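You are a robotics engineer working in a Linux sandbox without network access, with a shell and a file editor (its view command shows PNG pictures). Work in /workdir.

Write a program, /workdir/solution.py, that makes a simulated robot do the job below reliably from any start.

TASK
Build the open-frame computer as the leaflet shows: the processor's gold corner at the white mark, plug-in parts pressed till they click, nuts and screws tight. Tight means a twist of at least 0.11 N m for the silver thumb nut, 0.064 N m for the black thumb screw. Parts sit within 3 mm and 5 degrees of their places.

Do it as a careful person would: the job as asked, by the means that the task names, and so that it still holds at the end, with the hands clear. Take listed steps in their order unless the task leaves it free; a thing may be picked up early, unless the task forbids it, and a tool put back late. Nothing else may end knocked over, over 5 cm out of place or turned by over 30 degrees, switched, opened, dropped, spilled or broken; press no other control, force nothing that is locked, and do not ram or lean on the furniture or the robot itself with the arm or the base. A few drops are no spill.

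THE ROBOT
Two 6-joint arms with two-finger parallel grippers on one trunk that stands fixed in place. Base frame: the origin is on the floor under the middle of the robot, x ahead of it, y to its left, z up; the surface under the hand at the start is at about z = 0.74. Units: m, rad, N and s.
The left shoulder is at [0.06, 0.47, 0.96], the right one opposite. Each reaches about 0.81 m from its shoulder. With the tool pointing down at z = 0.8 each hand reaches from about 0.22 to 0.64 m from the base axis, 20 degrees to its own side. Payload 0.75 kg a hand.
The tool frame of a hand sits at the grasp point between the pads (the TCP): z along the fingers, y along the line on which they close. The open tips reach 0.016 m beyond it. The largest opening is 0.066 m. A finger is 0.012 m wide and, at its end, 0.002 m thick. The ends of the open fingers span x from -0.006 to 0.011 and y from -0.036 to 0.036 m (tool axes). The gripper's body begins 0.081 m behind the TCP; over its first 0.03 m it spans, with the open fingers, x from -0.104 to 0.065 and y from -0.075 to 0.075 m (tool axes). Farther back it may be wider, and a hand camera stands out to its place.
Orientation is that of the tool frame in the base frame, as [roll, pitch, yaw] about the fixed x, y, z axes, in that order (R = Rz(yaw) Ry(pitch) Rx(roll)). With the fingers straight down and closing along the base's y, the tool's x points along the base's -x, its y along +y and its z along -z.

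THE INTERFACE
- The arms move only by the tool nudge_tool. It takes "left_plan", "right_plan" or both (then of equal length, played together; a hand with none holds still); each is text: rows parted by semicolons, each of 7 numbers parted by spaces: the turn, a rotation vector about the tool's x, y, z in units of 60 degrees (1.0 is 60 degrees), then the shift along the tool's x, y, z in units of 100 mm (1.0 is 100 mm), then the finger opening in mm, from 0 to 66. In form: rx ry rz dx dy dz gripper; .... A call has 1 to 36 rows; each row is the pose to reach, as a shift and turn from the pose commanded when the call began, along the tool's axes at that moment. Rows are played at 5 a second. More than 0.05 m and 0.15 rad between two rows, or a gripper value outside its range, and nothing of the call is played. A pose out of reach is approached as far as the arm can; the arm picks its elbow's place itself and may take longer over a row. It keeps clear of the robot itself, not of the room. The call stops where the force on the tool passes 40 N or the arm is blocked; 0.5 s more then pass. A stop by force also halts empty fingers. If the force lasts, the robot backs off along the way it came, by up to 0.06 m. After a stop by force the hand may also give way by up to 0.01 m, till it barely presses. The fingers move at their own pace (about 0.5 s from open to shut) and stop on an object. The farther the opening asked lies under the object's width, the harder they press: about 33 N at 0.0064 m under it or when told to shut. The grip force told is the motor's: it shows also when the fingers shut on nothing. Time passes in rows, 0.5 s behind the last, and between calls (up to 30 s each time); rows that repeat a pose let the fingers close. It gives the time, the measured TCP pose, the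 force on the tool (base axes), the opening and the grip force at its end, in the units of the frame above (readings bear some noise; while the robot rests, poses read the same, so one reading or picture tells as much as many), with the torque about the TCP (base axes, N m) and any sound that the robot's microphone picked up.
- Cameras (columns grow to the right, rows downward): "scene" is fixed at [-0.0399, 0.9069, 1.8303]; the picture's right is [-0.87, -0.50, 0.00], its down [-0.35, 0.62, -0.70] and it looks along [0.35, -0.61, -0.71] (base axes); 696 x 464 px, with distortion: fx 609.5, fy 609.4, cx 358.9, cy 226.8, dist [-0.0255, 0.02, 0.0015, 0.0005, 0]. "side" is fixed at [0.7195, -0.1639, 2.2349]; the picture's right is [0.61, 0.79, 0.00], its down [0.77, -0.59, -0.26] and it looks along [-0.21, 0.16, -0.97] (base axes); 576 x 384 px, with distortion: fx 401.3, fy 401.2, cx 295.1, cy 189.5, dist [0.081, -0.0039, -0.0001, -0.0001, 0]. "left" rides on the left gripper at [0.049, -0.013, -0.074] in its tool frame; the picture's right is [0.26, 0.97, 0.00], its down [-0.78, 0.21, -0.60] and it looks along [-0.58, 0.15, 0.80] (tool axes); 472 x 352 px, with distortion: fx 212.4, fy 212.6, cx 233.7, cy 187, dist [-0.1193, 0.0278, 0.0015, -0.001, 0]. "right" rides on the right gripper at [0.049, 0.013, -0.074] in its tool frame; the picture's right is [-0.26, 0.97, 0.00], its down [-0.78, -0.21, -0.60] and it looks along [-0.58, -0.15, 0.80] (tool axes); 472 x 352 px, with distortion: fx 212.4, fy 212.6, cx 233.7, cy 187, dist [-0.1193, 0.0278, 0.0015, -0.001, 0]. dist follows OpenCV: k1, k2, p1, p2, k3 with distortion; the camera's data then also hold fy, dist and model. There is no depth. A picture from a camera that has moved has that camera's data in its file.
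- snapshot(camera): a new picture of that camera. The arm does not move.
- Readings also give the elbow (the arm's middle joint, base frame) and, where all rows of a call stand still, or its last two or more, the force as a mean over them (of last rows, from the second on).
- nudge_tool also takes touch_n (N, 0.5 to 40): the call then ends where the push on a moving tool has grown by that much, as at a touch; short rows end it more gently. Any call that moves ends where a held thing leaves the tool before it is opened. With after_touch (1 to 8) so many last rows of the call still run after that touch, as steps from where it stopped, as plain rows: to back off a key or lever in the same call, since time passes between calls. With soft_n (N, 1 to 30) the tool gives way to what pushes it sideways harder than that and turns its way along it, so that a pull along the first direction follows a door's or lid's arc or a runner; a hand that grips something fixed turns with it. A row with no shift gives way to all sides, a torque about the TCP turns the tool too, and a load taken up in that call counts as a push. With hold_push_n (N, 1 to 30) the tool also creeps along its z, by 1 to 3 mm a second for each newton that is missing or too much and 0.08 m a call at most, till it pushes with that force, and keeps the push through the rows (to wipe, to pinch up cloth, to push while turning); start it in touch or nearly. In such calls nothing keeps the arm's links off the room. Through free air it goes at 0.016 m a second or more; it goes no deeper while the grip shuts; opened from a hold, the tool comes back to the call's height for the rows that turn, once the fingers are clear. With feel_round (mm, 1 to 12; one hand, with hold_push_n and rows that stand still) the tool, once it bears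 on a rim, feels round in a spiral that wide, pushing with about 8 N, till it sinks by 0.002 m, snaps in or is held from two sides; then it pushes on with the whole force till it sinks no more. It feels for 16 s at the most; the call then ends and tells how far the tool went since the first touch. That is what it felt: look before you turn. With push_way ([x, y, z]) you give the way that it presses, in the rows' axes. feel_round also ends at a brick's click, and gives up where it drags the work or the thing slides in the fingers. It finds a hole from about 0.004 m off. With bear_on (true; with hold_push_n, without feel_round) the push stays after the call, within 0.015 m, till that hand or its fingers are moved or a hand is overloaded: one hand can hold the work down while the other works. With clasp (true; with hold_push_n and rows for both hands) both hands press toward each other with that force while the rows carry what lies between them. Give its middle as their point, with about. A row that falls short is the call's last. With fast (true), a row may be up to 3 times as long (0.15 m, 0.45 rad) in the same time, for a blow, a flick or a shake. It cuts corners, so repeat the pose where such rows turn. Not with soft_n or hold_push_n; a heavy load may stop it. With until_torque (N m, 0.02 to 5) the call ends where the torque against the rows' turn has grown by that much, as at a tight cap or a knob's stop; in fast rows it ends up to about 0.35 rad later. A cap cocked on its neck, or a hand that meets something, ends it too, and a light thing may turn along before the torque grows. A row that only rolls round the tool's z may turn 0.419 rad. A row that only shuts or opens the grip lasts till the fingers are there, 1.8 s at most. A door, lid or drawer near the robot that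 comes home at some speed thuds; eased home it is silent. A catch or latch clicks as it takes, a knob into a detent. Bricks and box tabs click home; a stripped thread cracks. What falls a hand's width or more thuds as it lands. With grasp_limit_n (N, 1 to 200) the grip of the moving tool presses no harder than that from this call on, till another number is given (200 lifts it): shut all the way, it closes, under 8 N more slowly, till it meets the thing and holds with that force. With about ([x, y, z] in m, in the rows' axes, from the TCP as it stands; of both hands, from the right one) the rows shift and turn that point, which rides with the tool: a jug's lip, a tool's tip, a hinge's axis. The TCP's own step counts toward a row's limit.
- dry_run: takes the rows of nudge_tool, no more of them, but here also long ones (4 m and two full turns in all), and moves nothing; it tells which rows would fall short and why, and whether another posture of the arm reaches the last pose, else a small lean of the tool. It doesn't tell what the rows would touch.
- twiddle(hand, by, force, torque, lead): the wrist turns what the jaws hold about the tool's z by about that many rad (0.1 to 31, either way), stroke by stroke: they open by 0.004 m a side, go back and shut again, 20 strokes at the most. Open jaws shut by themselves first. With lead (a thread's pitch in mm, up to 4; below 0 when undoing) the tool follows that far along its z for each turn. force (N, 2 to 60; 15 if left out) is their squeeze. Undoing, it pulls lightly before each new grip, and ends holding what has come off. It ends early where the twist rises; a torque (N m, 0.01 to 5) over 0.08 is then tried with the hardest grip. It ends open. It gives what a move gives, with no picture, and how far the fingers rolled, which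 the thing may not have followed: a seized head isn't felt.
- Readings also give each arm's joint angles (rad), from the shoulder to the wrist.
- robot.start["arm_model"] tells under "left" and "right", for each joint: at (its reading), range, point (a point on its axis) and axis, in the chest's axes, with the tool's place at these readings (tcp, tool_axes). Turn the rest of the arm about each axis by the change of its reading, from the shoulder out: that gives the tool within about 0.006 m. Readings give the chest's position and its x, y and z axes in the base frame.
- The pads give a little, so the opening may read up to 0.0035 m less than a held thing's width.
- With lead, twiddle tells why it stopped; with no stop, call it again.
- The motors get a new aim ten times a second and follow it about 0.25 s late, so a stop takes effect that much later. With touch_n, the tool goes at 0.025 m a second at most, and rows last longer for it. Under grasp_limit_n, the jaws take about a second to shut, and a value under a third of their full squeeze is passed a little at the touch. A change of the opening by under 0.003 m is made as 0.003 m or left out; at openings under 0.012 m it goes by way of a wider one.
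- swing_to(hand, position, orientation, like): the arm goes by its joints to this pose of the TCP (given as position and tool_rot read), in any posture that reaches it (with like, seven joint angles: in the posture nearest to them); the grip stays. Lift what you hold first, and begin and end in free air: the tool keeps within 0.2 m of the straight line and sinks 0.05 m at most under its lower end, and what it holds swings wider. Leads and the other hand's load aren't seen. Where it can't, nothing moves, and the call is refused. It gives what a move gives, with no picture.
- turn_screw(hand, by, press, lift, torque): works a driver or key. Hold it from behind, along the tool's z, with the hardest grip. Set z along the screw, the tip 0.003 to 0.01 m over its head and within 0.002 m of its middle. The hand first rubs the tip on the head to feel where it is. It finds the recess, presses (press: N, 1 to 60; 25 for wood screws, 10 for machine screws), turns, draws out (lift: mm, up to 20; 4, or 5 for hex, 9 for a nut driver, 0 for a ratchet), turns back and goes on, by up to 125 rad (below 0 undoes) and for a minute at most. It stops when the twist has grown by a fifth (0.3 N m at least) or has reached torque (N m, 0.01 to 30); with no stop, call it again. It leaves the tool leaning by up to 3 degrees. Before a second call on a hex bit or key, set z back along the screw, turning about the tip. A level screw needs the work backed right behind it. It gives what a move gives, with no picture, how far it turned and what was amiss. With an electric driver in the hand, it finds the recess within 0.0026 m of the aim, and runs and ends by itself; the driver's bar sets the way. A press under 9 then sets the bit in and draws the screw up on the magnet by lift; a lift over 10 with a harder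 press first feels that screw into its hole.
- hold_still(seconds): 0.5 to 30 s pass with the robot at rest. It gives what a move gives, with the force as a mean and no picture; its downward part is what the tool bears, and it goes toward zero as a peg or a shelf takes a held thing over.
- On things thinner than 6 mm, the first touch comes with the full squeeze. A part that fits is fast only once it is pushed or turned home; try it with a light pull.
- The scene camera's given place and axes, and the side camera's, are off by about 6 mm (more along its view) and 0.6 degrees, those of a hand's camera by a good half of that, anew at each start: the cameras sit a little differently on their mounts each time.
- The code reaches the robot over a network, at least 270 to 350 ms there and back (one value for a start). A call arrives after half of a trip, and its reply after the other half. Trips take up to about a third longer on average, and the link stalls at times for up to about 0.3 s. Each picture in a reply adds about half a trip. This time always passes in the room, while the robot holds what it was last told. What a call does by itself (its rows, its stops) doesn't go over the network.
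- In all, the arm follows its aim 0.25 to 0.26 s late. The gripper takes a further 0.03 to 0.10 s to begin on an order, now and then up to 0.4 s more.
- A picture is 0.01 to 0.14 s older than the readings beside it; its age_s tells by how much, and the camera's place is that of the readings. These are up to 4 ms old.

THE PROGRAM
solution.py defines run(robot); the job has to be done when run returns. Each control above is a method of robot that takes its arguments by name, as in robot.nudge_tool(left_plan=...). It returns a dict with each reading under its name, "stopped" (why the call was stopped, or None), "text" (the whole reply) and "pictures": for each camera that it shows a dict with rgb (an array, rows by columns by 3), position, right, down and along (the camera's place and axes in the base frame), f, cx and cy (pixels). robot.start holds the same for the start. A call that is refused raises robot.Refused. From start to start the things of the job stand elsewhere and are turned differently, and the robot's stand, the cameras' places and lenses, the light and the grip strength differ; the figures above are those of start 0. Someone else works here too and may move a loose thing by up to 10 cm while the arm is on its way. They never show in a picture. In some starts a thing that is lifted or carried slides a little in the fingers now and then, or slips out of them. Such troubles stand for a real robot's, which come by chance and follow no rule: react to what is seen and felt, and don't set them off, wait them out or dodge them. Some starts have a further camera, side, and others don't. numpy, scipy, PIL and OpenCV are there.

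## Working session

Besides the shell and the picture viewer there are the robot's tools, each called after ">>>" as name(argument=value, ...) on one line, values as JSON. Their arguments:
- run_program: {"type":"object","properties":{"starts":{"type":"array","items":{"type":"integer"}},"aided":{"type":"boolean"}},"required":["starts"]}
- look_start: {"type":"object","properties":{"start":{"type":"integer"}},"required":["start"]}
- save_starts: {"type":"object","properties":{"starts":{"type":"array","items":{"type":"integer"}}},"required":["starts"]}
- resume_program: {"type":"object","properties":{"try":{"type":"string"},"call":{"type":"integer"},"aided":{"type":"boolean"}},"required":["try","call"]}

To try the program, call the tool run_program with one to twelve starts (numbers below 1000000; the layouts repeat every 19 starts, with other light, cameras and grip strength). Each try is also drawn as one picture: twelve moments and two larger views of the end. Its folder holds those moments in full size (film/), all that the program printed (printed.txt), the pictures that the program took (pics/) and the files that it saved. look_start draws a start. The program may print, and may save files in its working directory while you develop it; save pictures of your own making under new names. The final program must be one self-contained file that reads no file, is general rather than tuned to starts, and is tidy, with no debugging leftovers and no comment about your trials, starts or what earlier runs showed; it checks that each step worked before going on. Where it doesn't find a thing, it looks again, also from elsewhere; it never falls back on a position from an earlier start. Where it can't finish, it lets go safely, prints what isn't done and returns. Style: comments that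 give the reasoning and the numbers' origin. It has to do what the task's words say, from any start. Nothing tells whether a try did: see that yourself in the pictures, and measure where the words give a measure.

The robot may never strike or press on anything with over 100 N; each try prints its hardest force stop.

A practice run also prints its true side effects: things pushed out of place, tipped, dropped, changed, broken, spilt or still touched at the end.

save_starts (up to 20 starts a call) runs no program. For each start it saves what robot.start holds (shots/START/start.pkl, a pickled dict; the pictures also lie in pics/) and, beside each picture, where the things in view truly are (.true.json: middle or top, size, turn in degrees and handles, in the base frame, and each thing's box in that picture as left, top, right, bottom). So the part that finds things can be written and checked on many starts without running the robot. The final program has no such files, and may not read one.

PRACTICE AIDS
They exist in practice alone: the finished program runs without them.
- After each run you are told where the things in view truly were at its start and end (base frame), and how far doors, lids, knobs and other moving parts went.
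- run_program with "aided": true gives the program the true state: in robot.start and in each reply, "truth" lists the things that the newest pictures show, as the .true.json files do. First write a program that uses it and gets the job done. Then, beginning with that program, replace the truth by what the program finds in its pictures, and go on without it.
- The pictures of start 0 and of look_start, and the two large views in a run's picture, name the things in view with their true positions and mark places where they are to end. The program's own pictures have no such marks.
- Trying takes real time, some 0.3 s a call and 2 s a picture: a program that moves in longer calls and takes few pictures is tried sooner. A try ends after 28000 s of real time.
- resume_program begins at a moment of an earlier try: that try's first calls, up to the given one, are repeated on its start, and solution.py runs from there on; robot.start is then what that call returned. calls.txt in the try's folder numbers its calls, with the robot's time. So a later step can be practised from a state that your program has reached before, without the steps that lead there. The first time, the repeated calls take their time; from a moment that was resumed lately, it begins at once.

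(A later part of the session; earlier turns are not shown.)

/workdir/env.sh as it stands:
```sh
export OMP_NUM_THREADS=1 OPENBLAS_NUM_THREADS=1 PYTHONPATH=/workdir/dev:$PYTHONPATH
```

```bash
cd /workdir; . ./env.sh; wc -l src/*; cat src/c_parts.py
```

```text
   295 src/a_geom.py
    16 src/b_mat.py
   227 src/c_parts.py
   356 src/d_vision.py
    61 src/e_filter.py
   194 src/f_arm.py
    91 src/g_bench.py
   208 src/h_moves.py
   222 src/i_find.py
   280 src/i_small.py
   434 src/j_hand.py
   402 src/k_build.py
    15 src/z_run.txt
  2801 total
# ----------------------------------------------------------------------------------------------
# The things. Sizes (mm) are measured from close pictures. Each is drawn as it stands in the
# finished computer: x away from the robot, the cards' rail toward -y, the origin at its foot.
# ----------------------------------------------------------------------------------------------

def slot(length, inner, outer, top):
    """A white slot along y."""
    return fence('white', inner, length - 2, outer - inner, (18.7, top)) + box('grey', inner, length - 2, (18.7, 20.7))


def crosswise(solids):
    return [(points[:, [1, 0, 2]], material) for points, material in solids]


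def bracket(y):
    """A card's metal end plate, and the tab on it whose screw hole lies at y."""
    return placed(box('metal', (-1.8, 18.2), (-9.5, 12.5), (104.5, 106)) + box('metal', (-1.8, 18.2), (12.5, 13.5), (8.4, 106))
                  + rod('black', (8.1, 0), 2.8, (104.4, 106.1), sides=12), (0, y, 0))


def fan_housing(sides=24):
    """A square with a round hole, cut into convex pieces."""
    a = np.arange(sides + 1) * 2 * np.pi / sides
    way = np.c_[np.cos(a), np.sin(a)]
    inner, outer = way * 43.1 + (0, 46), way / np.abs(way).max(1, keepdims=True) * 46 + (0, 46)
    return sum((prism('white', [*inner[k:k + 2], *outer[k:k + 2]], (-12.5, 12.5), axis=0) for k in range(sides)), [])


def cradle(thickness):
    """Two posts that hold a card upright, and the bar that it stands on."""
    return (box('mat', (-7.2, -4.3), 6, (6, 43)) + box('mat', (thickness + 1, thickness + 4), 6, (6, 43))
            + box('mat', (-1, thickness), 6, (6, 19.7)))


# The frame's origin lies on the table under the middle of the processor's socket.
FRAME = Shape(
    box('metal', (-78.9, 183), (-139.8, 184.4), (0, 8.8)) + box('board', (-69.2, 173), (-101.4, 141.5), (10.4, 18.7))
    + box('grey', 23.5, 23.5, (18.7, 21.2)) + box('gold', 17.8, 17.8, (21.2, 21.4))
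    + mirrored(box('white', (20.7, 23.6), (11.7, 23.6), (21.2, 24)) + box('white', (11.7, 20.7), (20.7, 23.6), (21.2, 24)), 0, 1)
    + mirrored(rod('metal', (0, 44), 5.4, (18.7, 23.6)) + rod('metal', (0, 44), 1.9, (23, 36.7), sides=12), 1)
    + prism('white', [(-39, 39), (-21.1, 39), (-39, 21.1)], (18.7, 18.9))
    + placed(rod('white', (-43.9, 30), 2.8, (18.7, 23.8), sides=12) + box('grey', (-62.7, -52.7), (25, 35.1), (18.7, 23.8)),
             *[(0, -13 * k, 0) for k in range(7)])
    + placed(box('blue', 11.1, 39.6, (18.7, 21.3))
             + mirrored(box('black', 14.4, (41.2, 43.3), (18.7, 24.7))
                        + mirrored(box('black', (11.5, 14.4), (30, 41.2), (18.7, 24.7)), 0), 1), (53, 0, 0))
    + placed(slot(48, 2.8, 4.3, 25.8), (90, -8, 0)) + placed(slot(16.1, 2.8, 4.3, 25.8), (153, -39.8, 0))
    + placed(crosswise(slot(69.3, 2, 4.5, 24.7)) + mirrored(box('white', (67.2, 69.8), 1.2, (18.7, 33.9)), 0),
             (5, 92.2, 0), (5, 118.2, 0))
    + box('metal', (114.6, 155.1), (85.2, 125.2), (18.7, 23.3)) + box('metal', (-62, 44.9), (-102.7, -81.6), (18.7, 45.6))
    + placed(fence('black', 36.3, 4.7, 3.6, (9, 29.4)), (115, 166.1, 0))
    + box('metal', (67, 183), (-128.5, -106.7), (111.3, 123))
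    + placed(box('metal', 5.7, 6.5, (9, 111.3)), (74, -117.6, 0), (176.8, -117.6, 0))
    + placed(rod('black', (0, -116.6), 2, (123, 123.1), sides=12), (98, 0, 0), (160.5, 0, 0))
    + placed(rod('white', (0, 0), 3.4, (18.7, 19.2), sides=12), *itertools.product((-62.8, 69.8, 166.7), (-69.8, 135.1), [0])))

LEFT_TRAY = Shape(
    box('mat', 150, 115, (0, 6)) + placed(box('mat', 12, 12, (6, 14)), (-115, 55, 0))
    + placed(fence('mat', 13.8, 47.6, 2.2, (6, 17.2)), (10, 50, 0)) + placed(fence('mat', 17.8, 18.5, 2, (6, 13)), (114.5, 50, 0))
    + placed(fence('mat', 36.5, 4.8, 2, (6, 26.4)), (100, -75, 0))
    + placed(mirrored(box('mat', 14.5, (41.5, 43.5), (6, 9)) + mirrored(box('mat', (12.5, 14.5), (31, 41.5), (6, 9)), 0), 1), (-55, 55, 0))
    + placed(fence('mat', 68.8, 1.8, 1.8, (6, 15.2)), (-50, -40, 0), (-50, -88, 0)))

RIGHT_TRAY = Shape(
    box('mat', 150, 115, (0, 6)) + placed(box('mat', 11.8, 34.8, (6, 17)), (-115.8, -55, 0))
    + placed(rod('mat', (0, 0), 1.6, (6, 13.5), sides=8), (-120, 85, 0), (-120, 35, 0))
    + placed(box('mat', 16, 30, (6, 14)), (-50, 45, 0))
    + placed(cradle(12.6), (20.1, -59.8, 0), (20.1, 25.5, 0)) + placed(cradle(33.9), (90.6, -56.9, 0), (90.6, 82.8, 0)))

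PROCESSOR = Shape(
    box('board', 20, 20, (0, 1.8)) + prism('gold', [(-20, 20), (-20, 10), (-10, 20)], (0.5, 1.9))
    + prism('metal', [(17.1, 17.1), (17.1, -17.1), (-17.1, -17.1), (-17.1, 10.4), (-10.4, 17.1)], (1.6, 5)))

SOCKET_FRAME = Shape(mirrored(box('red', (18.5, 27), 55, (0, 6)), 0)
                     + mirrored(box('red', 18.5, (18.5, 55), (0, 6)) + rod('black', (0, 44), 2.6, (5, 6.1), sides=12), 1))

NUT = Shape(rod('metal', (0, 0), 8.9, (4, 14)) + rod('metal', (0, 0), 5.1, (0.1, 4), end_radius=8.9)
            + rod('black', (0, 0), 2, (0, 14.1), sides=12))

SHIELD = Shape(box('gold', 11, 40, (0, 5.5)) + placed(box('gold', 1, 40, (5.5, 13)), *[(5 * k, 0, 0) for k in range(-2, 3)]))

MEMORY = Shape(box('board', 66.6, 0.8, (0, 35.3)) + box('navy', 62.1, 3.5, (9.4, 39.3)) + box('white', 51, 3.4, (39.3, 39.5)))

COOLER = Shape(
    box('fins', 22, 46, (34, 119)) + box('grey', 22, 46, (119, 120.5)) + box('copper', 17, 17, (0, 12))
    + placed(mirrored(rod('copper', (0, 26), 3, (120.5, 122), sides=12) + rod('copper', (0, 26), 2.8, (22.6, 34), sides=8)
                      + prism('copper', [(14, 12), (15.2, 10.5), (28.8, 22.6), (23.2, 24.6)], (-2.8, 2.8), axis=0), 1),
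             (-11, 0, 0), (0, 0, 0), (11, 0, 0))
    + mirrored(box('black', (-51, -12), (46.5, 49.5), (28, 63)) + box('black', (-51, -22), (36, 46.5), (28, 31))
               + box('black', (-51, -49), (39, 46.5), (31, 63)), 1))

FAN = Shape(fan_housing() + rod('white', (0, 46), 16.9, (-11.3, 12.5), axis=0) + rod('sky', (0, 46), 42, (-6.2, 2.5), axis=0))

SOUND_CARD = Shape(bracket(-76.8) + box('teal', (-2.8, -0.8), (-57.4, 47.9), (16.7, 79)) + box('gold', 0.85, 12.5, (0, 8.6))
                   + box('black', 0.8, (-63.3, 49.6), (8.6, 80.5)) + box('teal', (0.8, 12.4), (-60.6, 49.6), (13, 80.5)))

GRAPHICS_CARD = Shape(
    bracket(-108.6) + box('orange', (-3, -0.8), (-89.4, 74.6), (16.8, 104.8)) + box('black', 0.8, (-95.1, 75.5), (8.6, 106))
    + box('orange', (0.8, 33.6), (-92.2, 75.5), (12.8, 105.5)) + box('gold', 0.85, 45, (0, 8.6))
    + rod('black', (0, 59.3), 39.9, (30, 33.7), axis=0, sides=24) + rod('orange', (0, 59.3), 15.3, (30, 33.9), axis=0))

SCREW = Shape(rod('black', (0, 0), 6.8, (13.4, 23)) + rod('black', (0, 0), 4, (9.4, 13.4), sides=12)
              + rod('metal', (0, 0), 1.9, (0.2, 9.4), sides=12))

DISK = Shape(box('purple', 35, 3.5, (0, 100)) + box('white', 27.6, 3.6, (37.2, 88.5)))

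# Two bystanders that are tall enough to be in the way: an A3 sheet that leans back by 30 degrees, and a cloth.
LEAFLET = Shape(prism('white', [(0, 0), (148, 257), (152, 255), (150, 0)], (-212, 212), axis=1))
CLOTH = Shape(rod('teal', (0, 0), 105, (0, 45)) + rod('teal', (0, 0), 105, (45, 90), end_radius=60))

# In the base frame: the table, and the beam over its edge that the arms stand on, with their two pedestals.
TABLE_TOP = Shape(box('wood', (170, 1050), 800, (700, 740)))
STAND = Shape(box('hand', (-50, 183), 640, (769, 836))
              + mirrored(rod('hand', (60, 470), 110, (832, 850)) + rod('hand', (60, 470), 65, (850, 990)), 1))
# The robot will not bring a hand within some 20 mm of its beam.
KEEP_OFF = Shape(STAND.solids + box('hand', (-50, 201), 640, (769, 854)))

# The hand in its tool frame; the finger is drawn shut, on the +y side.
FINGER = ([(np.array([(-1.1, 0, 16), (9.3, 0, 16), (-1.1, 0.2, 16), (9.3, 0.2, 16), (-22.9, 6, -45), (26.5, 6, -45),
                      (20.6, 28.7, -45), (-19, 28.7, -45)]), 'hand')]
          + rod('hand', (16.7, -51.4), 11.5, (6.1, 24.7), axis=1) + box('hand', (-23, 22), (6.5, 25), (-81, -45)))
TIP = Z * 16 * MM
PAD = box('hand', (-6, 10), (0, 3), (8, 16))
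BODY = Shape(box('hand', (-20, 25), 76, (-104, -80)) + box('hand', (25, 68), 30, (-100, -70))
             + box('hand', (-32, 17), 22, (-130, -82)) + box('hand', (-110, -32), 27, (-138, -95))
             + rod('hand', (0, 0), 33, (-230, -130), sides=8))


@functools.lru_cache(maxsize=8)
def fingers(opening_mm):
    return Shape(mirrored(placed(FINGER, (0, opening_mm / 2, 0)), 1))


# hand is the hand's pose in the part's frame as it shuts, carried the same once the part is off the table.
# In a shove the fingers do not shut at all, but only bear on the part in this direction.
Grip = collections.namedtuple('Grip', 'hand carried width price shove', defaults=(np.zeros(3),))


def pinch(point, across, width, way=-Z, swing=45, beyond=6, price=0.0):
    """Grips on a point (mm) that close along across, and come along way or up to swing degrees off it.

    The tips reach beyond mm past the point.
    """
    grips = []
    for angle, side in itertools.product(np.arange(-swing, swing + 1, 7.5), (1, -1)):
        y, z = side * unit(across), turn(unit(across) * angle * DEG) @ unit(way)
        hand = pose(np.c_[np.cross(y, z), y, z], np.array(point) * MM) @ at(0, 0, beyond - 16)
        if beyond == 0:  # Then it is the corners of a leaning hand's tips that come down to the point.
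            hand = moved(hand, -unit(way) * max(np.array([-6, 6]) * (hand[:3, 0] @ unit(way))) * MM)
        grips.append(Grip(hand, hand, width * MM, price + (angle / 40) ** 2))
    return grips


def repeated(grips, turns):
    """The grips, carried over to other sides of a part."""
    return [grip._replace(hand=hand, carried=hand) for grip in grips for hand in turns @ grip.hand]


def round_grips(height, width, beyond, length):
    """Grips on the thick end of a nut or screw: when it stands, upright or on its head, and to 5.2 mm under its axis when it lies.

    Beside a wall a finger may only find room nearer to the thin end, with the hand leaning away, or at the two ends.
    """
    return (repeated(pinch((0, 0, height), X, width, swing=30, beyond=beyond), pose(rz(np.arange(0, 180, 15))))
            + pinch((0, 0, length - 1.8), Y, width, Z, 52.5, 0) + pinch((5.2, 0, height), Y, width, X, 60, 0)
            + pinch((5.2, 0, height - 3), Y, width, X, 45, 0, 1)
            + repeated(pinch((2.8, 0, height), Y, width, X, 45, 0, 1.5), pose(rz(np.array([-20, 20]))))
            + [grip for aside in (-2.5, 0, 2.5) for grip in pinch((5.2, aside, length / 2), Z, length, X, 15, 0, 2 + abs(aside) / 3)])


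def dangling(point, centre, across, width, ways, beyond, leans=(0,), price=1.0):
    """Grips so far from the centre of mass that the part swings down under them when it is lifted.

    On a thin tab the hand may also lean out of its plane.
    """
    down = np.subtract(centre, point) * (1 - np.abs(across))
    hung = itertools.cycle(pinch(point, across, width, down, 0, beyond))
    grips = zip((grip for way in ways for grip in pinch(point, across, width, way, 45, beyond, price)), hung)
    return [Grip(turned(grip.hand, grip.hand[:3, 0] * lean * DEG, np.array(point) * MM), last.hand, grip.width,
                 grip.price + (lean / 15) ** 2) for grip, last in grips for lean in leans]


class Part:
    """A kind of thing.

    rests are its own directions that may point up when it lies loose, stands those in which it
    may be set down to change the grip, and likes the turns that leave it as it was.
    """

    def __init__(self, shape, mass=0.0, rests=(Z,), stands=(Z,), centre=None, grips=(), likes=(), round=False):
        self.shape, self.mass, self.loose, self.round = shape, mass, mass > 0, round
        self.rests, self.stands, self.grips = np.array(rests), stands, grips
        self.centre = shape.centre if centre is None else np.array(centre) * MM
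        self.likes = np.array([np.eye(4), *(turned(np.eye(4), w, shape.centre) for w in likes)])

    def cloud(self):
        return self.shape.cloud(max(3 * MM, self.shape.radius / 11))


HALF_TURN, QUARTER_TURNS = [Z * np.pi], X * np.pi / 2 * np.arange(4)[:, None]
PARTS = {
    'frame': Part(FRAME), 'left tray': Part(LEFT_TRAY), 'right tray': Part(RIGHT_TRAY),
    'leaflet': Part(LEAFLET), 'cloth': Part(CLOTH, round=True),
    'processor': Part(PROCESSOR, 0.03, grips=pinch((0, 0, 3), X, 34.2, beyond=0) + pinch((0, 0, 3), Y, 34.2, beyond=0)),
    'socket frame': Part(SOCKET_FRAME, 0.03, grips=pinch((0, 0, 3), X, 54, beyond=4) + pinch((0, 0, 1.4), X, 54, beyond=0, price=1),
                         likes=HALF_TURN),
    'nut': Part(NUT, 0.02, stands=(Z, -X), centre=(0, 0, 8), grips=round_grips(8.8, 17.4, 4, 14), round=True),
    'heat shield': Part(SHIELD, 0.03, (Z, X), grips=pinch((0, 0, 3.5), X, 22, beyond=0), likes=HALF_TURN),
    'memory': Part(MEMORY, 0.04, (Z, Y), (), grips=pinch((0, 0, 28), Y, 7, beyond=10), likes=HALF_TURN),
    'cooler': Part(COOLER, 0.3, (unit([0.89, 0, -0.45]), Z, Y, -Y, -X, -Z, unit([0.64, 0, 0.77])), (Y, -Y, -Z, Z), (0, 0, 68),
                   pinch((0, 0, 100), X, 44, beyond=12) + pinch((0, 0, 50), X, 44, Z, 30, 12, 0.5)
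                   + pinch((0, 20, 84), X, 44, -Y, 45, 12, 0.5) + pinch((0, -20, 84), X, 44, Y, 45, 12, 0.5)
                   + dangling((0, 0, 5), (0, 0, 68), Y, 34, [unit([-1, 0, 0.5])], 5)),
    # A fan that lies flat is too wide for the hand, and is taken by the wall of its housing.
    'fan': Part(FAN, 0.08, (Z, X, -X), (Z, Y, -Z, -Y), likes=QUARTER_TURNS[1:], grips=repeated(
        pinch((0, 0, 88), X, 25, beyond=4) + pinch((5, 0, 90.5), Z, 3, -X, 30, 0, 1) + pinch((-7, 0, 90.5), Z, 3, X, 30, 0, 1),
        turned(np.eye(4), QUARTER_TURNS, FAN.centre))),
    'sound card': Part(SOUND_CARD, 0.1, (Z, X, -X, -Y), (-Y,), (5, -10, 48), pinch((4.8, -5, 64), X, 15.2, beyond=12)
                       + dangling((8.5, -77.5, 105.2), (5, -10, 48), Z, 1.5, [X, -X], 5, (-20, 0, 20))),
    'graphics card': Part(GRAPHICS_CARD, 0.3, (X, -X, Z, -Y, unit([1, 0, 1]), unit([-1, 0, 1]), unit([-1, 0, 2])), (-Y,), (15, -10, 58),
                          pinch((15.3, -8, 85), X, 36.6, beyond=12) + pinch((15.3, -32, 82), X, 36.6, beyond=12, price=0.5)
                          + dangling((8.5, -109.3, 105.2), (15, -10, 58), Z, 1.5, [X, -X], 5, (-20, 0, 20))
                          + dangling((8.5, -114.5, 105.2), (15, -10, 58), Z, 1.5, [X, -X], 5, (-20, 0, 20), 2)),
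    'screw': Part(SCREW, 0.01, stands=(-X,), centre=(0, 0, 17), round=True,
                  grips=round_grips(18, 14, 3, 23) + pinch((5.2, 0, 2), Y, 3.8, X, 45, 0, 0.5)),
    'disk': Part(DISK, 0.06, (Z, Y), (), grips=pinch((0, 0, 82), Y, 7, beyond=12), likes=HALF_TURN)}
```

```bash
cd /workdir; cat src/j_hand.py
```

```text
# ----------------------------------------------------------------------------------------------
# Choosing grips. A part that lies the wrong way up or too far off is set down once or twice on
# its way, and taken anew. One that the fingers cannot get round is first shoved into the open.
# ----------------------------------------------------------------------------------------------

Leg = collections.namedtuple('Leg', 'cost arm grip opening goal last spots')
NOW, SHOVED, SPOT, GOAL = range(4)  # the stages on a part's way
BACK = 45 * MM  # a hand comes and leaves along its fingers by this much


def backed(hand, distance):
    return hand @ pose(p=-Z * distance)


class Planner(Surveyor):
    SET_DOWN = 3.0  # the price of one more grip; leaning the hand by 40 degrees costs 1

    @staticmethod
    def reach_costs(arm, hands):
        """A price for each pose of the hand, by reach alone. A level hand is clumsier than one that points down."""
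        costs = np.full(hands.shape[:-2], np.inf)
        lowest = (hands[..., 2, :3] @ np.vstack([BODY.outline, TIP]).T).min(-1) + hands[..., 2, 3]
        able = (lowest > TABLE - MM) & (np.linalg.norm(apply(hands, -Z * arm.HAND) - arm.shoulder, axis=-1) < 0.62)
        hands = hands[able]
        costs[able] = (sum(effort(arm.joints_for(h)) for h in (hands, backed(hands, BACK), moved(hands, Z * BACK))) / 3
                       + 2 * np.maximum(hands[:, 2, 2] + 0.5, 0))
        return costs

    def grip_room(self, arm, hand, width, obstacles, margins, own=None):
        """The widest of some openings that fits at a grip, and the room that it leaves. own is the part to be taken.

        Whatever else a narrower opening would touch is in the way as well: the fingers would shut on it.
        """
        q, rooms, shutting = arm.joints_for(np.array([backed(hand, d) for d in (0, 8 * MM, 20 * MM, BACK)])), [], np.inf
        for opening in np.minimum(width + 2 * MM * np.array(margins), arm.OPEN):
            room = self.hand_rooms(arm, q, opening, obstacles).min(0)
            shutting = min(shutting, room[0])
            rooms.append((min(shutting, *room, *(self.hand_rooms(arm, q, opening, [own]).min(0) if own else ())), opening))
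        return max(rooms[bool(own):], key=lambda r: min(r[0], 3 * MM) + 0.1 * r[1])

    def spots(self, thing, count=500):
        """Random poses in which a part can stand on a bare, flat piece of the table or of a tray."""
        part, heights = thing.part, self.heights(thing)
        window = np.ones((7, 7), np.uint8)
        high = cv2.dilate(np.maximum(heights, self.clutter), window)
        low = cv2.erode(heights, window)
        turns = np.array([aligning(up, Z) for up in part.stands])
        R = rz(RANDOM.uniform(0, 360, 12 * count)) @ turns[RANDOM.integers(len(turns), size=12 * count)]
        xy = RANDOM.uniform((0.24, -0.56), (0.68, 0.56), (len(R), 2))
        poses = resting(part.shape, R, xy, 0)
        under = MAP.cells(apply(poses, part.cloud[::max(1, len(part.cloud) // 120)]))
        top, bottom = high[under].max(1), low[under].min(1)
        flat = (top - bottom < 1.5 * MM) & (top < 8 * MM)
        if self.things['leaflet'].found:  # A sheet of paper falls over at a touch.
            x, y, _ = apply(inv(self.things['leaflet'].T), poses[:, :3, 3]).T
            flat &= (x < -0.1) | (np.abs(y) > 0.32)
        return moved(poses[flat], top[flat, None] * Z)[:count]

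    def shoves(self, thing, count=1000):
        """Ways to shove a part that lies low, and random poses to which they can slide it.

        A nut or screw is caged under the fingertips, 9 mm apart. On anything heavier they would slip, so they push on its side.
        """
        shape, T, centre = thing.part.shape, thing.T, thing.centre
        points, heights, up = apply(T, thing.part.cloud), self.heights(thing), T[2, :3]
        if thing.arm or np.ptp(points[:, 2]) > 55 * MM:
            return (), ()
        lengths, grips = RANDOM.uniform(15 * MM, 50 * MM + shape.radius, count), []
        if thing.part.round:
            leans = pose(rz(np.array([0, -25, 25]))[:, None] @ ry(np.array([0, -12, 12]))).reshape(-1, 4, 4)
            top = pose(aligning(X, T[:3, 1] * [1, 1, 0]), np.r_[centre[:2], points[:, 2].max() - MM])
            grips = [grip._replace(shove=-up) for grip in repeated(pinch((0, 0, 0), X, 9, swing=30, beyond=0, price=1), inv(T) @ top @ leans)]
            ways, angles = rz(RANDOM.uniform(0, 360, count)) @ X, np.zeros(count)
        else:
            sides = [unit(way - up * (way @ up)) for way in (X, Y, Z, -X, -Y, -Z) if abs(way @ up) < 0.7]
            for side in sides:
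                across, local = np.cross(up, side), thing.part.cloud - thing.part.centre
                # The fingers, which taper, touch the upper edge when their middle is 11 mm off it.
                middle = local[np.abs(local @ across) < 35 * MM]
                point = thing.part.centre + side * ((middle @ side).min() - 11 * MM) + up * (middle @ up).max()
                grips += [grip._replace(shove=side) for grip in pinch(
                    point / MM, across, min(np.ptp(local @ across) / 2 / MM, 60), -up, 30, 0.45 * np.ptp(local @ up) / MM, 1)]
            ways = (rz(RANDOM.uniform(-10, 10, count)) @ T[:3, :3] @ RANDOM.choice(sides, count)[..., None])[..., 0] * [1, 1, 0]
            angles = RANDOM.uniform(-0.15, 0.15, count) * lengths / MM
        shares = np.linspace(0, 1, 9)[:, None]
        paths = pose(rz(shares * angles), centre + (shares * lengths)[..., None] * ways) @ moved(T, -centre)
        # In its way are the rims of all that is higher than its ground. The taller a thing, the more room it is given.
        rims = (heights > cv2.erode(heights, np.ones((3, 3)))) & (heights > np.percentile(heights[MAP.cells(points)], 85) + MM)
        walls = np.c_[MAP.LOW + np.argwhere(rims) * MAP.STEP, np.minimum(TABLE + heights[rims], centre[2])]
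        near = np.linalg.norm(walls - centre, axis=1) < 2 * shape.radius + 70 * MM
        rooms = np.array([(shape.gap(apply(inv(poses), walls[near])) - 0.08 * heights[rims][near]).min(1, initial=15 * MM) for poses in paths])
        free = np.nonzero(rooms.min(0) > np.minimum(rooms[0], MM) - 1.5 * MM)[0]
        if thing.part.round:  # Of the many places for so small a part, those in the open and away from the robot's beam are best.
            free = free[np.argsort(-np.minimum(rooms[-1], (apply(paths[-1], thing.part.centre)[:, 0] - 0.21) / 2)[free])[:20]]
        return grips, paths[-1, free[:80]]

    def leg_costs(self, thing, ways, poses, stages):
        """What it costs to take a part in each of these poses, and to leave it there, in each of these ways; room aside."""
        take, give = (np.hstack([self.reach_costs(arm, poses[:, None] @ np.array([grip[side] for _, grip in group]))
                                 for arm, group in itertools.groupby(ways, lambda way: way[0])]) for side in (0, 1))
        take += [grip.price for _, grip in ways]
        for tried in thing.tried:  # It is still there, so that grip has failed, and those like it may too.
            off = inv(tried) @ thing.T @ np.array([grip.hand for _, grip in ways])
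            take[0] += 3 * np.exp(-(off[:, :3, 3] ** 2).sum(1) / (10 * MM) ** 2 - (2 - np.abs(off[:, 1, 1]) - off[:, 2, 2]) / 0.04)
        shifts = apply(poses, thing.part.centre) - thing.centre
        distances = np.linalg.norm(shifts, axis=1)
        give += np.choose(stages, [np.inf, self.SET_DOWN + 10 * distances, self.SET_DOWN + distances, 0])[:, None]
        shoves = np.array([thing.T[:3, :3] @ grip.shove for _, grip in ways])
        take[1:, shoves.any(1)] = give[(stages == SHOVED)[:, None] != shoves.any(1)] = np.inf
        give[shoves.any(1) & (shoves[:, 2] > -0.5) & (shifts @ shoves.T < 0.8 * distances[:, None])] = np.inf
        if thing.arm:
            take[0], take[1:, -1], take[0, -1] = np.inf, np.inf, 0
        return np.array([take, give], np.float32)

    def chain(self, thing, goals, spots=(), shoves=(), shoved=()):
        """The first leg of the cheapest way to one of the goals, if need be by way of some of the shoved poses or the spots."""
        poses = np.array([thing.T, *shoved, *spots, *goals])
        stages = np.repeat([NOW, SHOVED, SPOT, GOAL], [1, len(shoved), len(spots), len(goals)])
        ways = [(arm, grip) for arm in self.arms for grip in (*thing.part.grips, *shoves)]
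        if thing.arm:
            ways.append((thing.arm, Grip(*[inv(thing.estimate.value)] * 2, thing.arm.width, 0)))
        costs, openings = self.leg_costs(thing, ways, poses, stages), {}
        obstacles = self.obstacles(thing.arm or self.arms[0], [thing], other=False)

        # Room is costly to test, so it is only tested along the chain that looks best, until one has passed.
        # Till then its price is guessed: low at first, and higher with each like test that has failed.
        guessed, untested = np.zeros_like(costs), np.ones(costs.shape, bool)
        guessed[0, 1:], untested[0, 0] = 1.1, not thing.arm
        for _ in range(2500):
            take, give = costs + guessed * untested
            left = np.where(stages == GOAL, np.float32(0), np.inf)
            for _ in range(3 * (len(poses) > len(goals) + 1)):
                left = np.minimum(left, (take + (give + left[:, None]).min(0)).min(1))
            onward = (give + left[:, None]).min(0)
            cost, stops, p = (take[0] + onward).min(), [], 0
            if cost == np.inf:
                break
            while stages[p] != GOAL:
                k = np.argmin(take[p] + onward)
                stops += [(0, p, k), (1, p := np.argmin(give[:, k] + left), k)]
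            if not any(untested[stop] for stop in stops):
                _, p, k = stops[1]
                return Leg(cost, *ways[k], openings.get((0, k)), poses[p], stages[p] == GOAL,
                           [poses[p] for _, p, _ in stops[::2] if stages[p] == SPOT])
            for giving, p, k in sorted(filter(untested.item, stops), key=lambda stop: (stages[stop[1]] in (SHOVED, SPOT), stop[0])):
                arm, grip = ways[k]
                hand = poses[p] @ grip[giving]
                if grip.shove.any():
                    room, _ = self.grip_room(arm, poses[p] @ moved(grip.hand, -grip.shove * 3 * MM), grip.width, obstacles, [0])
                elif giving:
                    room = min(self.grip_room(arm, hand, grip.width, obstacles, [margin])[0] for margin in (0, 4))
                else:
                    room, openings[p, k] = self.grip_room(arm, hand, grip.width, obstacles, (0, 3, 5, 7, 10), (thing.part.shape, poses[p]))
                # If nothing else will do, a finger may brush along a wall: the soft joints give way by that much.
                costs[giving, p, k] += 3 * np.exp(-room / (1.7 * MM)) + 4 * (room < 0) if room > -2.6 * MM else np.inf
                untested[giving, p, k] = False
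                if room < MM:
                    guessed[giving, stages == stages[p], k] += 1 if stages[p] == SHOVED else 0.3
                    guessed[giving, p] += 0.1 * (stages[p] in (SHOVED, SPOT))
                    break
        return Leg(np.inf, *[None] * 5, [])

    def plan(self, thing, goals):
        """The first leg for a part. A long way is mostly shortened by more draws of spots, the best so far being kept."""
        if thing.part.round and not thing.arm:  # Its grips are given for a pose in which its own y is level.
            x, y, z = thing.T[:3, 2]
            yaw = np.arctan2(y, x) if z > -0.99 else RANDOM.uniform(0, 2 * np.pi)
            thing.estimate.value = pose(spin(2, yaw) @ spin(1, np.arccos(np.clip(z, -1, 1))), thing.T[:3, 3])
        leg = self.chain(thing, goals)
        for enough in (self.SET_DOWN + 2, 14, 18, 22):
            if leg.cost > enough:
                spots = [*self.spots(thing), *thing.spots] if thing.part.stands else []
                leg = min(leg, self.chain(thing, goals, spots, *self.shoves(thing)), key=lambda leg: leg.cost)
                thing.spots = leg.spots
        if not leg.arm:
            raise Trouble(f'no way to take the {thing.kind} to its place')
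        return leg

    def best_hand(self, hands, prices, width, skip=()):
        """The arm that is best placed for one of these poses of the hand, and which one."""
        obstacles = self.obstacles(self.arms[0], skip, other=False)
        costs = np.array([self.reach_costs(arm, hands) + prices + 0.05 * travel(arm.q, arm.joints_for(hands)) for arm in self.arms])
        for a, k in zip(*np.unravel_index(np.argsort(costs, axis=None)[:np.isfinite(costs).sum()], costs.shape)):
            if self.grip_room(self.arms[a], hands[k], width, obstacles, [0])[0] > 0:
                return self.arms[a], k
        raise Trouble('no hand can reach there')


# ----------------------------------------------------------------------------------------------
# Taking a part, and setting it down.
# ----------------------------------------------------------------------------------------------

class Handler(Planner):
    def settle(self, arm, wanted, things, sideways, upward, tries=5):
        """Brings the hand to the pose wanted(), which gets better known with each look at these things.

        Each wobble leaves the joints a little elsewhere, by some 0.5 mm sideways and 2 mm in height.
        """
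        seen, slack = None, 3.5
        for attempt in range(tries):
            self.slide(arm, wanted(), 7 * MM, wobble=1.6)
            off = change(arm.hand, wanted())
            # After a wobble in free air the upward force reads under 5 N.
            if norm(off[:2]) > 14 * MM or abs(off[2]) > 30 * MM or arm.force[2] > 9:
                self.note('blocked', off[:3] / MM, arm.force)
                arm.hover()
                slack = 2
                break
            arm.resync(0.8 / (attempt + 1))
            if seen is None or norm(arm.hand[:3, 3] - seen) > 4 * MM:
                view, seen = self.glance(arm, *things), arm.hand[:3, 3]
                self.note('fits', [(fit.quality, fit.weight) for fit in view.fits])
            off = change(arm.hand, wanted())
            self.note('settle', off[:3] / MM, off[3:] / DEG)
            if max((norm(off[:2]) + 0.02 * norm(off[3:])) / sideways, abs(off[2]) / upward) < 1 + 0.15 * attempt:
                return
        if norm(off[:2]) > slack * max(1.5 * MM, sideways) or abs(off[2]) > slack * max(2 * MM, upward):
            raise Trouble('something is in the way of the hand')

    def push(self, arm, hand, forces, point, wobble=1.2, aside=0):
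        """Aims at a pose and leans beyond it, so that the soft joints give these forces (one a row) down and aside through a point."""
        forces = aside - Z * np.array(forces, float)[:, None]
        q = np.broadcast_to(arm.joints_for(hand), (len(forces), 6))
        wrenches = np.c_[forces, np.cross(point - arm.hand[:3, 3], forces)]
        rows = q - arm.sag(q[-1]) + wrenches @ arm.jacobian(q[-1]) * arm.GIVE
        arm.play(arm.wobbling(rows, wobble, 4))

    def fingers_to(self, arm, opening, rows=2):
        arm.play([arm.ik(arm.command)] * rows, opening)

    def approach(self, arm, thing, grip, opening):
        """Puts the open fingers round a thing, guided by the hand's own camera."""
        self.clear_for(arm, thing.T[:3, 3])
        # For a deep grip the hand first goes to a place farther back, where it is clear of the thing.
        extra = np.arange(4) * 10 * MM
        q = arm.joints_for(np.array([backed(thing.T @ grip, BACK + distance) for distance in extra]))
        rooms = self.hand_rooms(arm, q, arm.OPEN, self.obstacles(arm)).min(0, initial=15 * MM)
        self.go(arm, q[np.argmin(np.minimum(effort(q), 9) + extra / (40 * MM) - rooms / (5 * MM))], arm.OPEN)
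        view, loose = self.glance(arm), [thing] * (not thing.base)
        if loose:
            self.confirm(thing, view)
        arm.opening = opening
        thing.tried.append(thing.T @ grip)
        depth = TIP[2] - apply(inv(grip), thing.part.cloud)[:, 2].clip(-0.01).min()
        self.settle(arm, lambda: backed(thing.T @ grip, depth + 5 * MM), loose, 2.5 * MM, 5 * MM, 2)
        self.settle(arm, lambda: thing.T @ grip, loose, 1.2 * MM, max(0.8 * MM, depth / 6), 7)

    def pick(self, thing, leg):
        arm, grip = leg.arm, leg.grip
        self.approach(arm, thing, grip.hand, leg.opening)
        if thing.kind == 'processor':
            self.feel_for_lid(arm, grip.width, leg.opening)
        self.fingers_to(arm, max(grip.width - 12 * MM, 0), 4)
        self.note('shut', arm.width * 1e3, grip.width * 1e3)
        self.check_grip(arm, grip.width)
        arm.grasp, arm.slips = arm.width, self.link.slips
        self.attach(thing, arm, grip.hand)
        if grip.carried is grip.hand:
            self.slide(arm, moved(arm.hand, Z * self.lift(thing)), 10 * MM)
            self.loosen_grip(thing)
            self.glance(arm, thing)
        else:
            self.hoist(thing, grip)
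        self.note('lifted', arm.width * 1e3, change(inv(grip.carried), thing.estimate.value) / np.repeat([MM, DEG], 3))

    def shove(self, thing, leg):
        """Slides a part along. The fingers come to 6 mm from it, and then bear on it with 4 N from above or 2 N from the side."""
        arm, grip, shove = leg.arm, leg.grip.hand, thing.T[:3, :3] @ leg.grip.shove
        self.approach(arm, thing, moved(grip, -leg.grip.shove * 6 * MM), leg.grip.width)
        start, force = thing.T @ grip, -4 * shove[2]
        self.push(arm, start, np.r_[0, np.linspace(0, force, 5)], arm.tip)
        step = change(start, leg.goal @ grip)
        shares = np.linspace(0, 1, 6 + int(norm(step[:3]) / (5 * MM) + norm(step[3:]) / 0.05))[:, None]
        before, local = arm.hand, inv(arm.hand) @ thing.T
        self.note('shove', (arm.hand - start)[:3, 3] / MM, arm.force, step[:3] / MM, step[5] / DEG)
        self.push(arm, changed(start, shares * step), [force] * len(shares), apply(leg.goal @ grip, TIP), aside=unit(step[:3]) * 2)
        self.note('shoved', change(before, arm.hand)[:3] / MM, change(before, arm.hand)[5] / DEG, arm.force)
        self.put(thing, arm.hand @ local, spread(5, 5), thing.J)
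        self.slide(arm, moved(arm.hand, -shove * 8 * MM))
        self.rise(arm)
        thing.found = thing.part.round and self.inspect(thing, thing.centre)

    def feel_for_lid(self, arm, width, wide):
        """The processor's thin board slips out of the pads, and its lid is only 3 mm high.

        The opening tells which of the two the fingers have met. Once they are at the lid, their tips are stood on the board.
        """
        for _ in range(5):
            self.fingers_to(arm, width - 12 * MM, 4)
            self.note('lid?', arm.width * 1e3, arm.tip * 1e3)
            if -5 * MM < arm.width - width < 0:
                self.fingers_to(arm, width + 3 * MM)
                return self.push(arm, arm.hand, [1, 2], arm.tip, 1.0)
            hand = moved(arm.hand, Z * (1.6 if arm.width > width else -2.4) * MM)
            self.fingers_to(arm, wide)
            self.settle(arm, lambda: hand, [], 1.5 * MM, 0.6 * MM, 4)

    @staticmethod
    def check_grip(arm, width):
        """The pads give, so the opening reads 1 to 3.5 mm less than what they hold. A tab that lies aslant between them reads more."""
        if not -min(5.5 * MM, 2.3 * MM + width / 6) < arm.width - width < (7.5 if width < 2 * MM else 3.5) * MM:
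            raise Trouble('the fingers do not hold the part')

    def lift(self, thing):
        """How far a thing has to rise to be free of what is round it."""
        heights = np.arange(20, 65, 5) * MM
        points = apply(moved(thing.T, heights[:, None] * Z), thing.part.cloud)
        return heights[np.argmax(self.rooms(points, 0, self.obstacles(thing.arm, other=False)).min(0, initial=12 * MM))]

    def hoist(self, thing, grip):
        """Draws one end of a part straight up till it dangles, with the fingers pointing down as far as they can."""
        arm = thing.arm
        length = np.ptp(thing.part.shape.outline @ grip.carried[:3, 2])
        self.slide(arm, moved(arm.hand, Z * 25 * MM), 10 * MM)
        tip, upright = np.r_[arm.tip[:2], TABLE + length + 45 * MM], turn_of(aligning(arm.hand[:3, 2], -Z))
        share, shift = (a.ravel() for a in np.meshgrid(np.linspace(0, 1, 9), np.arange(0, 0.25, 0.01)))
        inward = unit((arm.shoulder - tip) * [1, 1, 0]) * shift[:, None]
        q = arm.joints_for(pose(turn(share[:, None] * upright) @ arm.hand[:3, :3], tip + inward) @ pose(p=-TIP))
        path = self.through([arm.q, q[np.argmin(effort(q) - 3 * share + shift / 0.08 + 0.3 * travel(arm.q, q))]])
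        self.follow(arm, path, 14 * MM)
        self.find_swing(thing, grip.carried, np.arange(-90, 91, 12), [arm])

    def find_swing(self, thing, grip, angles, arms):
        """Finds how far a thing has swung about the line between the pads, as seen by the cameras of these arms."""
        arm = thing.arm
        views = [self.glance(each) for each in arms]
        self.detach(arm)
        thing.found = False
        evidence = self.evidence(views)
        poses = np.array([turned(arm.hand @ inv(grip), arm.hand[:3, 1] * angle * DEG, apply(arm.hand, TIP * 0.7)) for angle in angles])
        scores = sum(e.score(thing.part.shape, poses)[0] * norm(e.T[:3, 3] - thing.centre) ** 2 for e in evidence)
        guesses = []
        for T in poses[np.argsort(-scores)[:6]]:
            about = lever(T[:3, 3] - arm.tip) @ both(arm.hand[:3, :3])
            guesses.append(self.weigh(thing, evidence, T, about @ spread(np.array([3, 1, 3]), np.array([2, 8, 2])) @ about.T,
                                      lever(T[:3, 3] - arm.hand[:3, 3]) @ arm.errors(arm.q), lying=False))
        self.note('swing', *[f'{g.merit:.2f}@{change(arm.hand @ inv(grip), g.T)[3:] @ arm.hand[:3, 1] / DEG:.0f}' for g in guesses])
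        self.adopt(thing, max(guesses, key=lambda guess: guess.merit), -np.inf)
        self.attach(thing, arm, grip)

    def watch(self, arm, thing, down):
        """Sends the other hand to look on from the side: a hand's own camera hardly sees a flat part swing between the pads."""
        other, points = self.other(arm), apply(thing.T, thing.part.cloud[::5])
        points = points[points[:, 2] < np.median(points[:, 2])]

        def price(cameras):
            return 2 * (1 - np.abs(cameras[:, :3, 2] @ arm.hand[:3, 1]))

        for distance in np.array([0, 0.05, 0.12, 0.22, 0.35]) + 0.15 + thing.part.shape.radius:
            with contextlib.suppress(Trouble):
                elevations = (40, 30, 50) if distance < 0.33 else (30, 20, 40)
                self.go(other, self.viewpoint(other, points.mean(0) - Z * down / 2, distance, elevations, points, price, thing,
                                              [(BODY, moved(arm.hand, -Z * down))]), other.OPEN)
                return [other, arm]
        return [arm]

    def attach(self, thing, arm, grip):
        """From here on the thing rides with the hand. Shutting has turned its faces to the pads and centred it."""
        hand, T = arm.hand, thing.T
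        J = both(hand[:3, :3].T) @ (thing.J - lever(T[:3, 3] - hand[:3, 3]) @ arm.errors(arm.q))
        local = inv(hand) @ T
        face = (local @ grip)[:3, 1]
        local = turned(local, turn_of(aligning(face, Y)), np.zeros(3))
        local = moved(local, -Y * (local @ grip)[1, 3])
        about = lever(local[:3, 3])
        keep = about @ np.diag([1, 0, 1, 0, 1, 0]) @ np.linalg.inv(about)
        self.belief.redefine(thing.estimate, local, keep @ J, about @ spread(np.array([1, 0.8, 1]), np.array([1.2, 3, 1.2])) @ about.T)
        thing.base, thing.arm, arm.held = None, arm, thing

    def loosen_grip(self, thing, size=1.0):
        """A thing may have slid between the pads, or swung about them."""
        about = lever(thing.estimate.value[:3, 3] - TIP / 2)
        self.belief.loosen(thing.estimate, about @ spread(np.array([1, 0.1, 1]) * size, np.array([0.2, 3, 0.2]) * size) @ about.T)

    def detach(self, arm):
        thing = arm.held
        self.put(thing, thing.T, spread(1.5, 2), thing.J)
        thing.arm = arm.held = None

    def hand_for(self, arm, T):
        """The hand's pose that puts what it holds at T."""
        return T @ inv(arm.held.estimate.value)

    def release(self, arm):
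        """Opens by 4 mm a side, if the fingers are on something, and backs off."""
        if arm.held or arm.opening < arm.width - MM:
            self.fingers_to(arm, min(arm.width + 9 * MM, arm.OPEN))
        if arm.held:
            self.detach(arm)
        if arm.leeway(arm.joints_for(backed(arm.hand, BACK))) > -0.1:
            self.slide(arm, backed(arm.hand, BACK))
        else:
            self.rise(arm)

    def set_down(self, thing, leg):
        """Stands the held part on a spot. One that is held off its centre of mass swings, so the other hand looks on."""
        arm, up = thing.arm, leg.goal[2, :3]
        self.clear_for(arm, leg.goal[:3, 3])
        self.go(arm, arm.joints_for(self.hand_for(arm, moved(leg.goal, Z * 30 * MM))))
        heavy = thing.part.mass > 0.05
        arms = self.watch(arm, thing, 30 * MM) if heavy else [arm]

        def look():
            if heavy:
                self.find_swing(thing, inv(thing.estimate.value), np.arange(-36, 37, 6), arms)
            else:
                self.loosen_grip(thing, 2)
                self.glance(arm, thing)
            self.note('tilt', angle_between(thing.T[:3, :3] @ up, Z) / DEG, (thing.T - leg.goal)[:3, 3] * 1e3)
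            return angle_between(thing.T[:3, :3] @ up, Z)

        look()
        for _ in range(3):
            self.settle(arm, lambda: self.hand_for(arm, moved(leg.goal, Z * 9 * MM)), [], 4 * MM, 5 * MM, 3)
            if look() < 4 * DEG or not heavy:
                break
        self.push(arm, self.hand_for(arm, leg.goal), [0, 0, 1, 2, 3], thing.centre)
        for _ in range(3):
            if not heavy or look() < 3.5 * DEG:
                break
            # Standing on one edge, it is turned upright about its foot.
            foot = np.r_[(thing.centre - thing.T[:3, :3] @ up * (thing.centre[2] - TABLE))[:2], TABLE]
            upright = turned(arm.hand, turn_of(aligning(thing.T[:3, :3] @ up, Z)), foot)
            self.push(arm, changed(arm.hand, np.linspace(0, 1, 6)[:, None] * change(arm.hand, upright)), [3] * 6, thing.centre)
        self.push(arm, arm.hand, [1.5], thing.centre)
        self.release(arm)
        self.belief.loosen(thing.estimate, spread(3, 4))
        if thing.part.round:
            self.inspect(thing, thing.centre)
        else:
            with contextlib.suppress(Trouble):
                self.confirm(thing, self.glance(arm))
```

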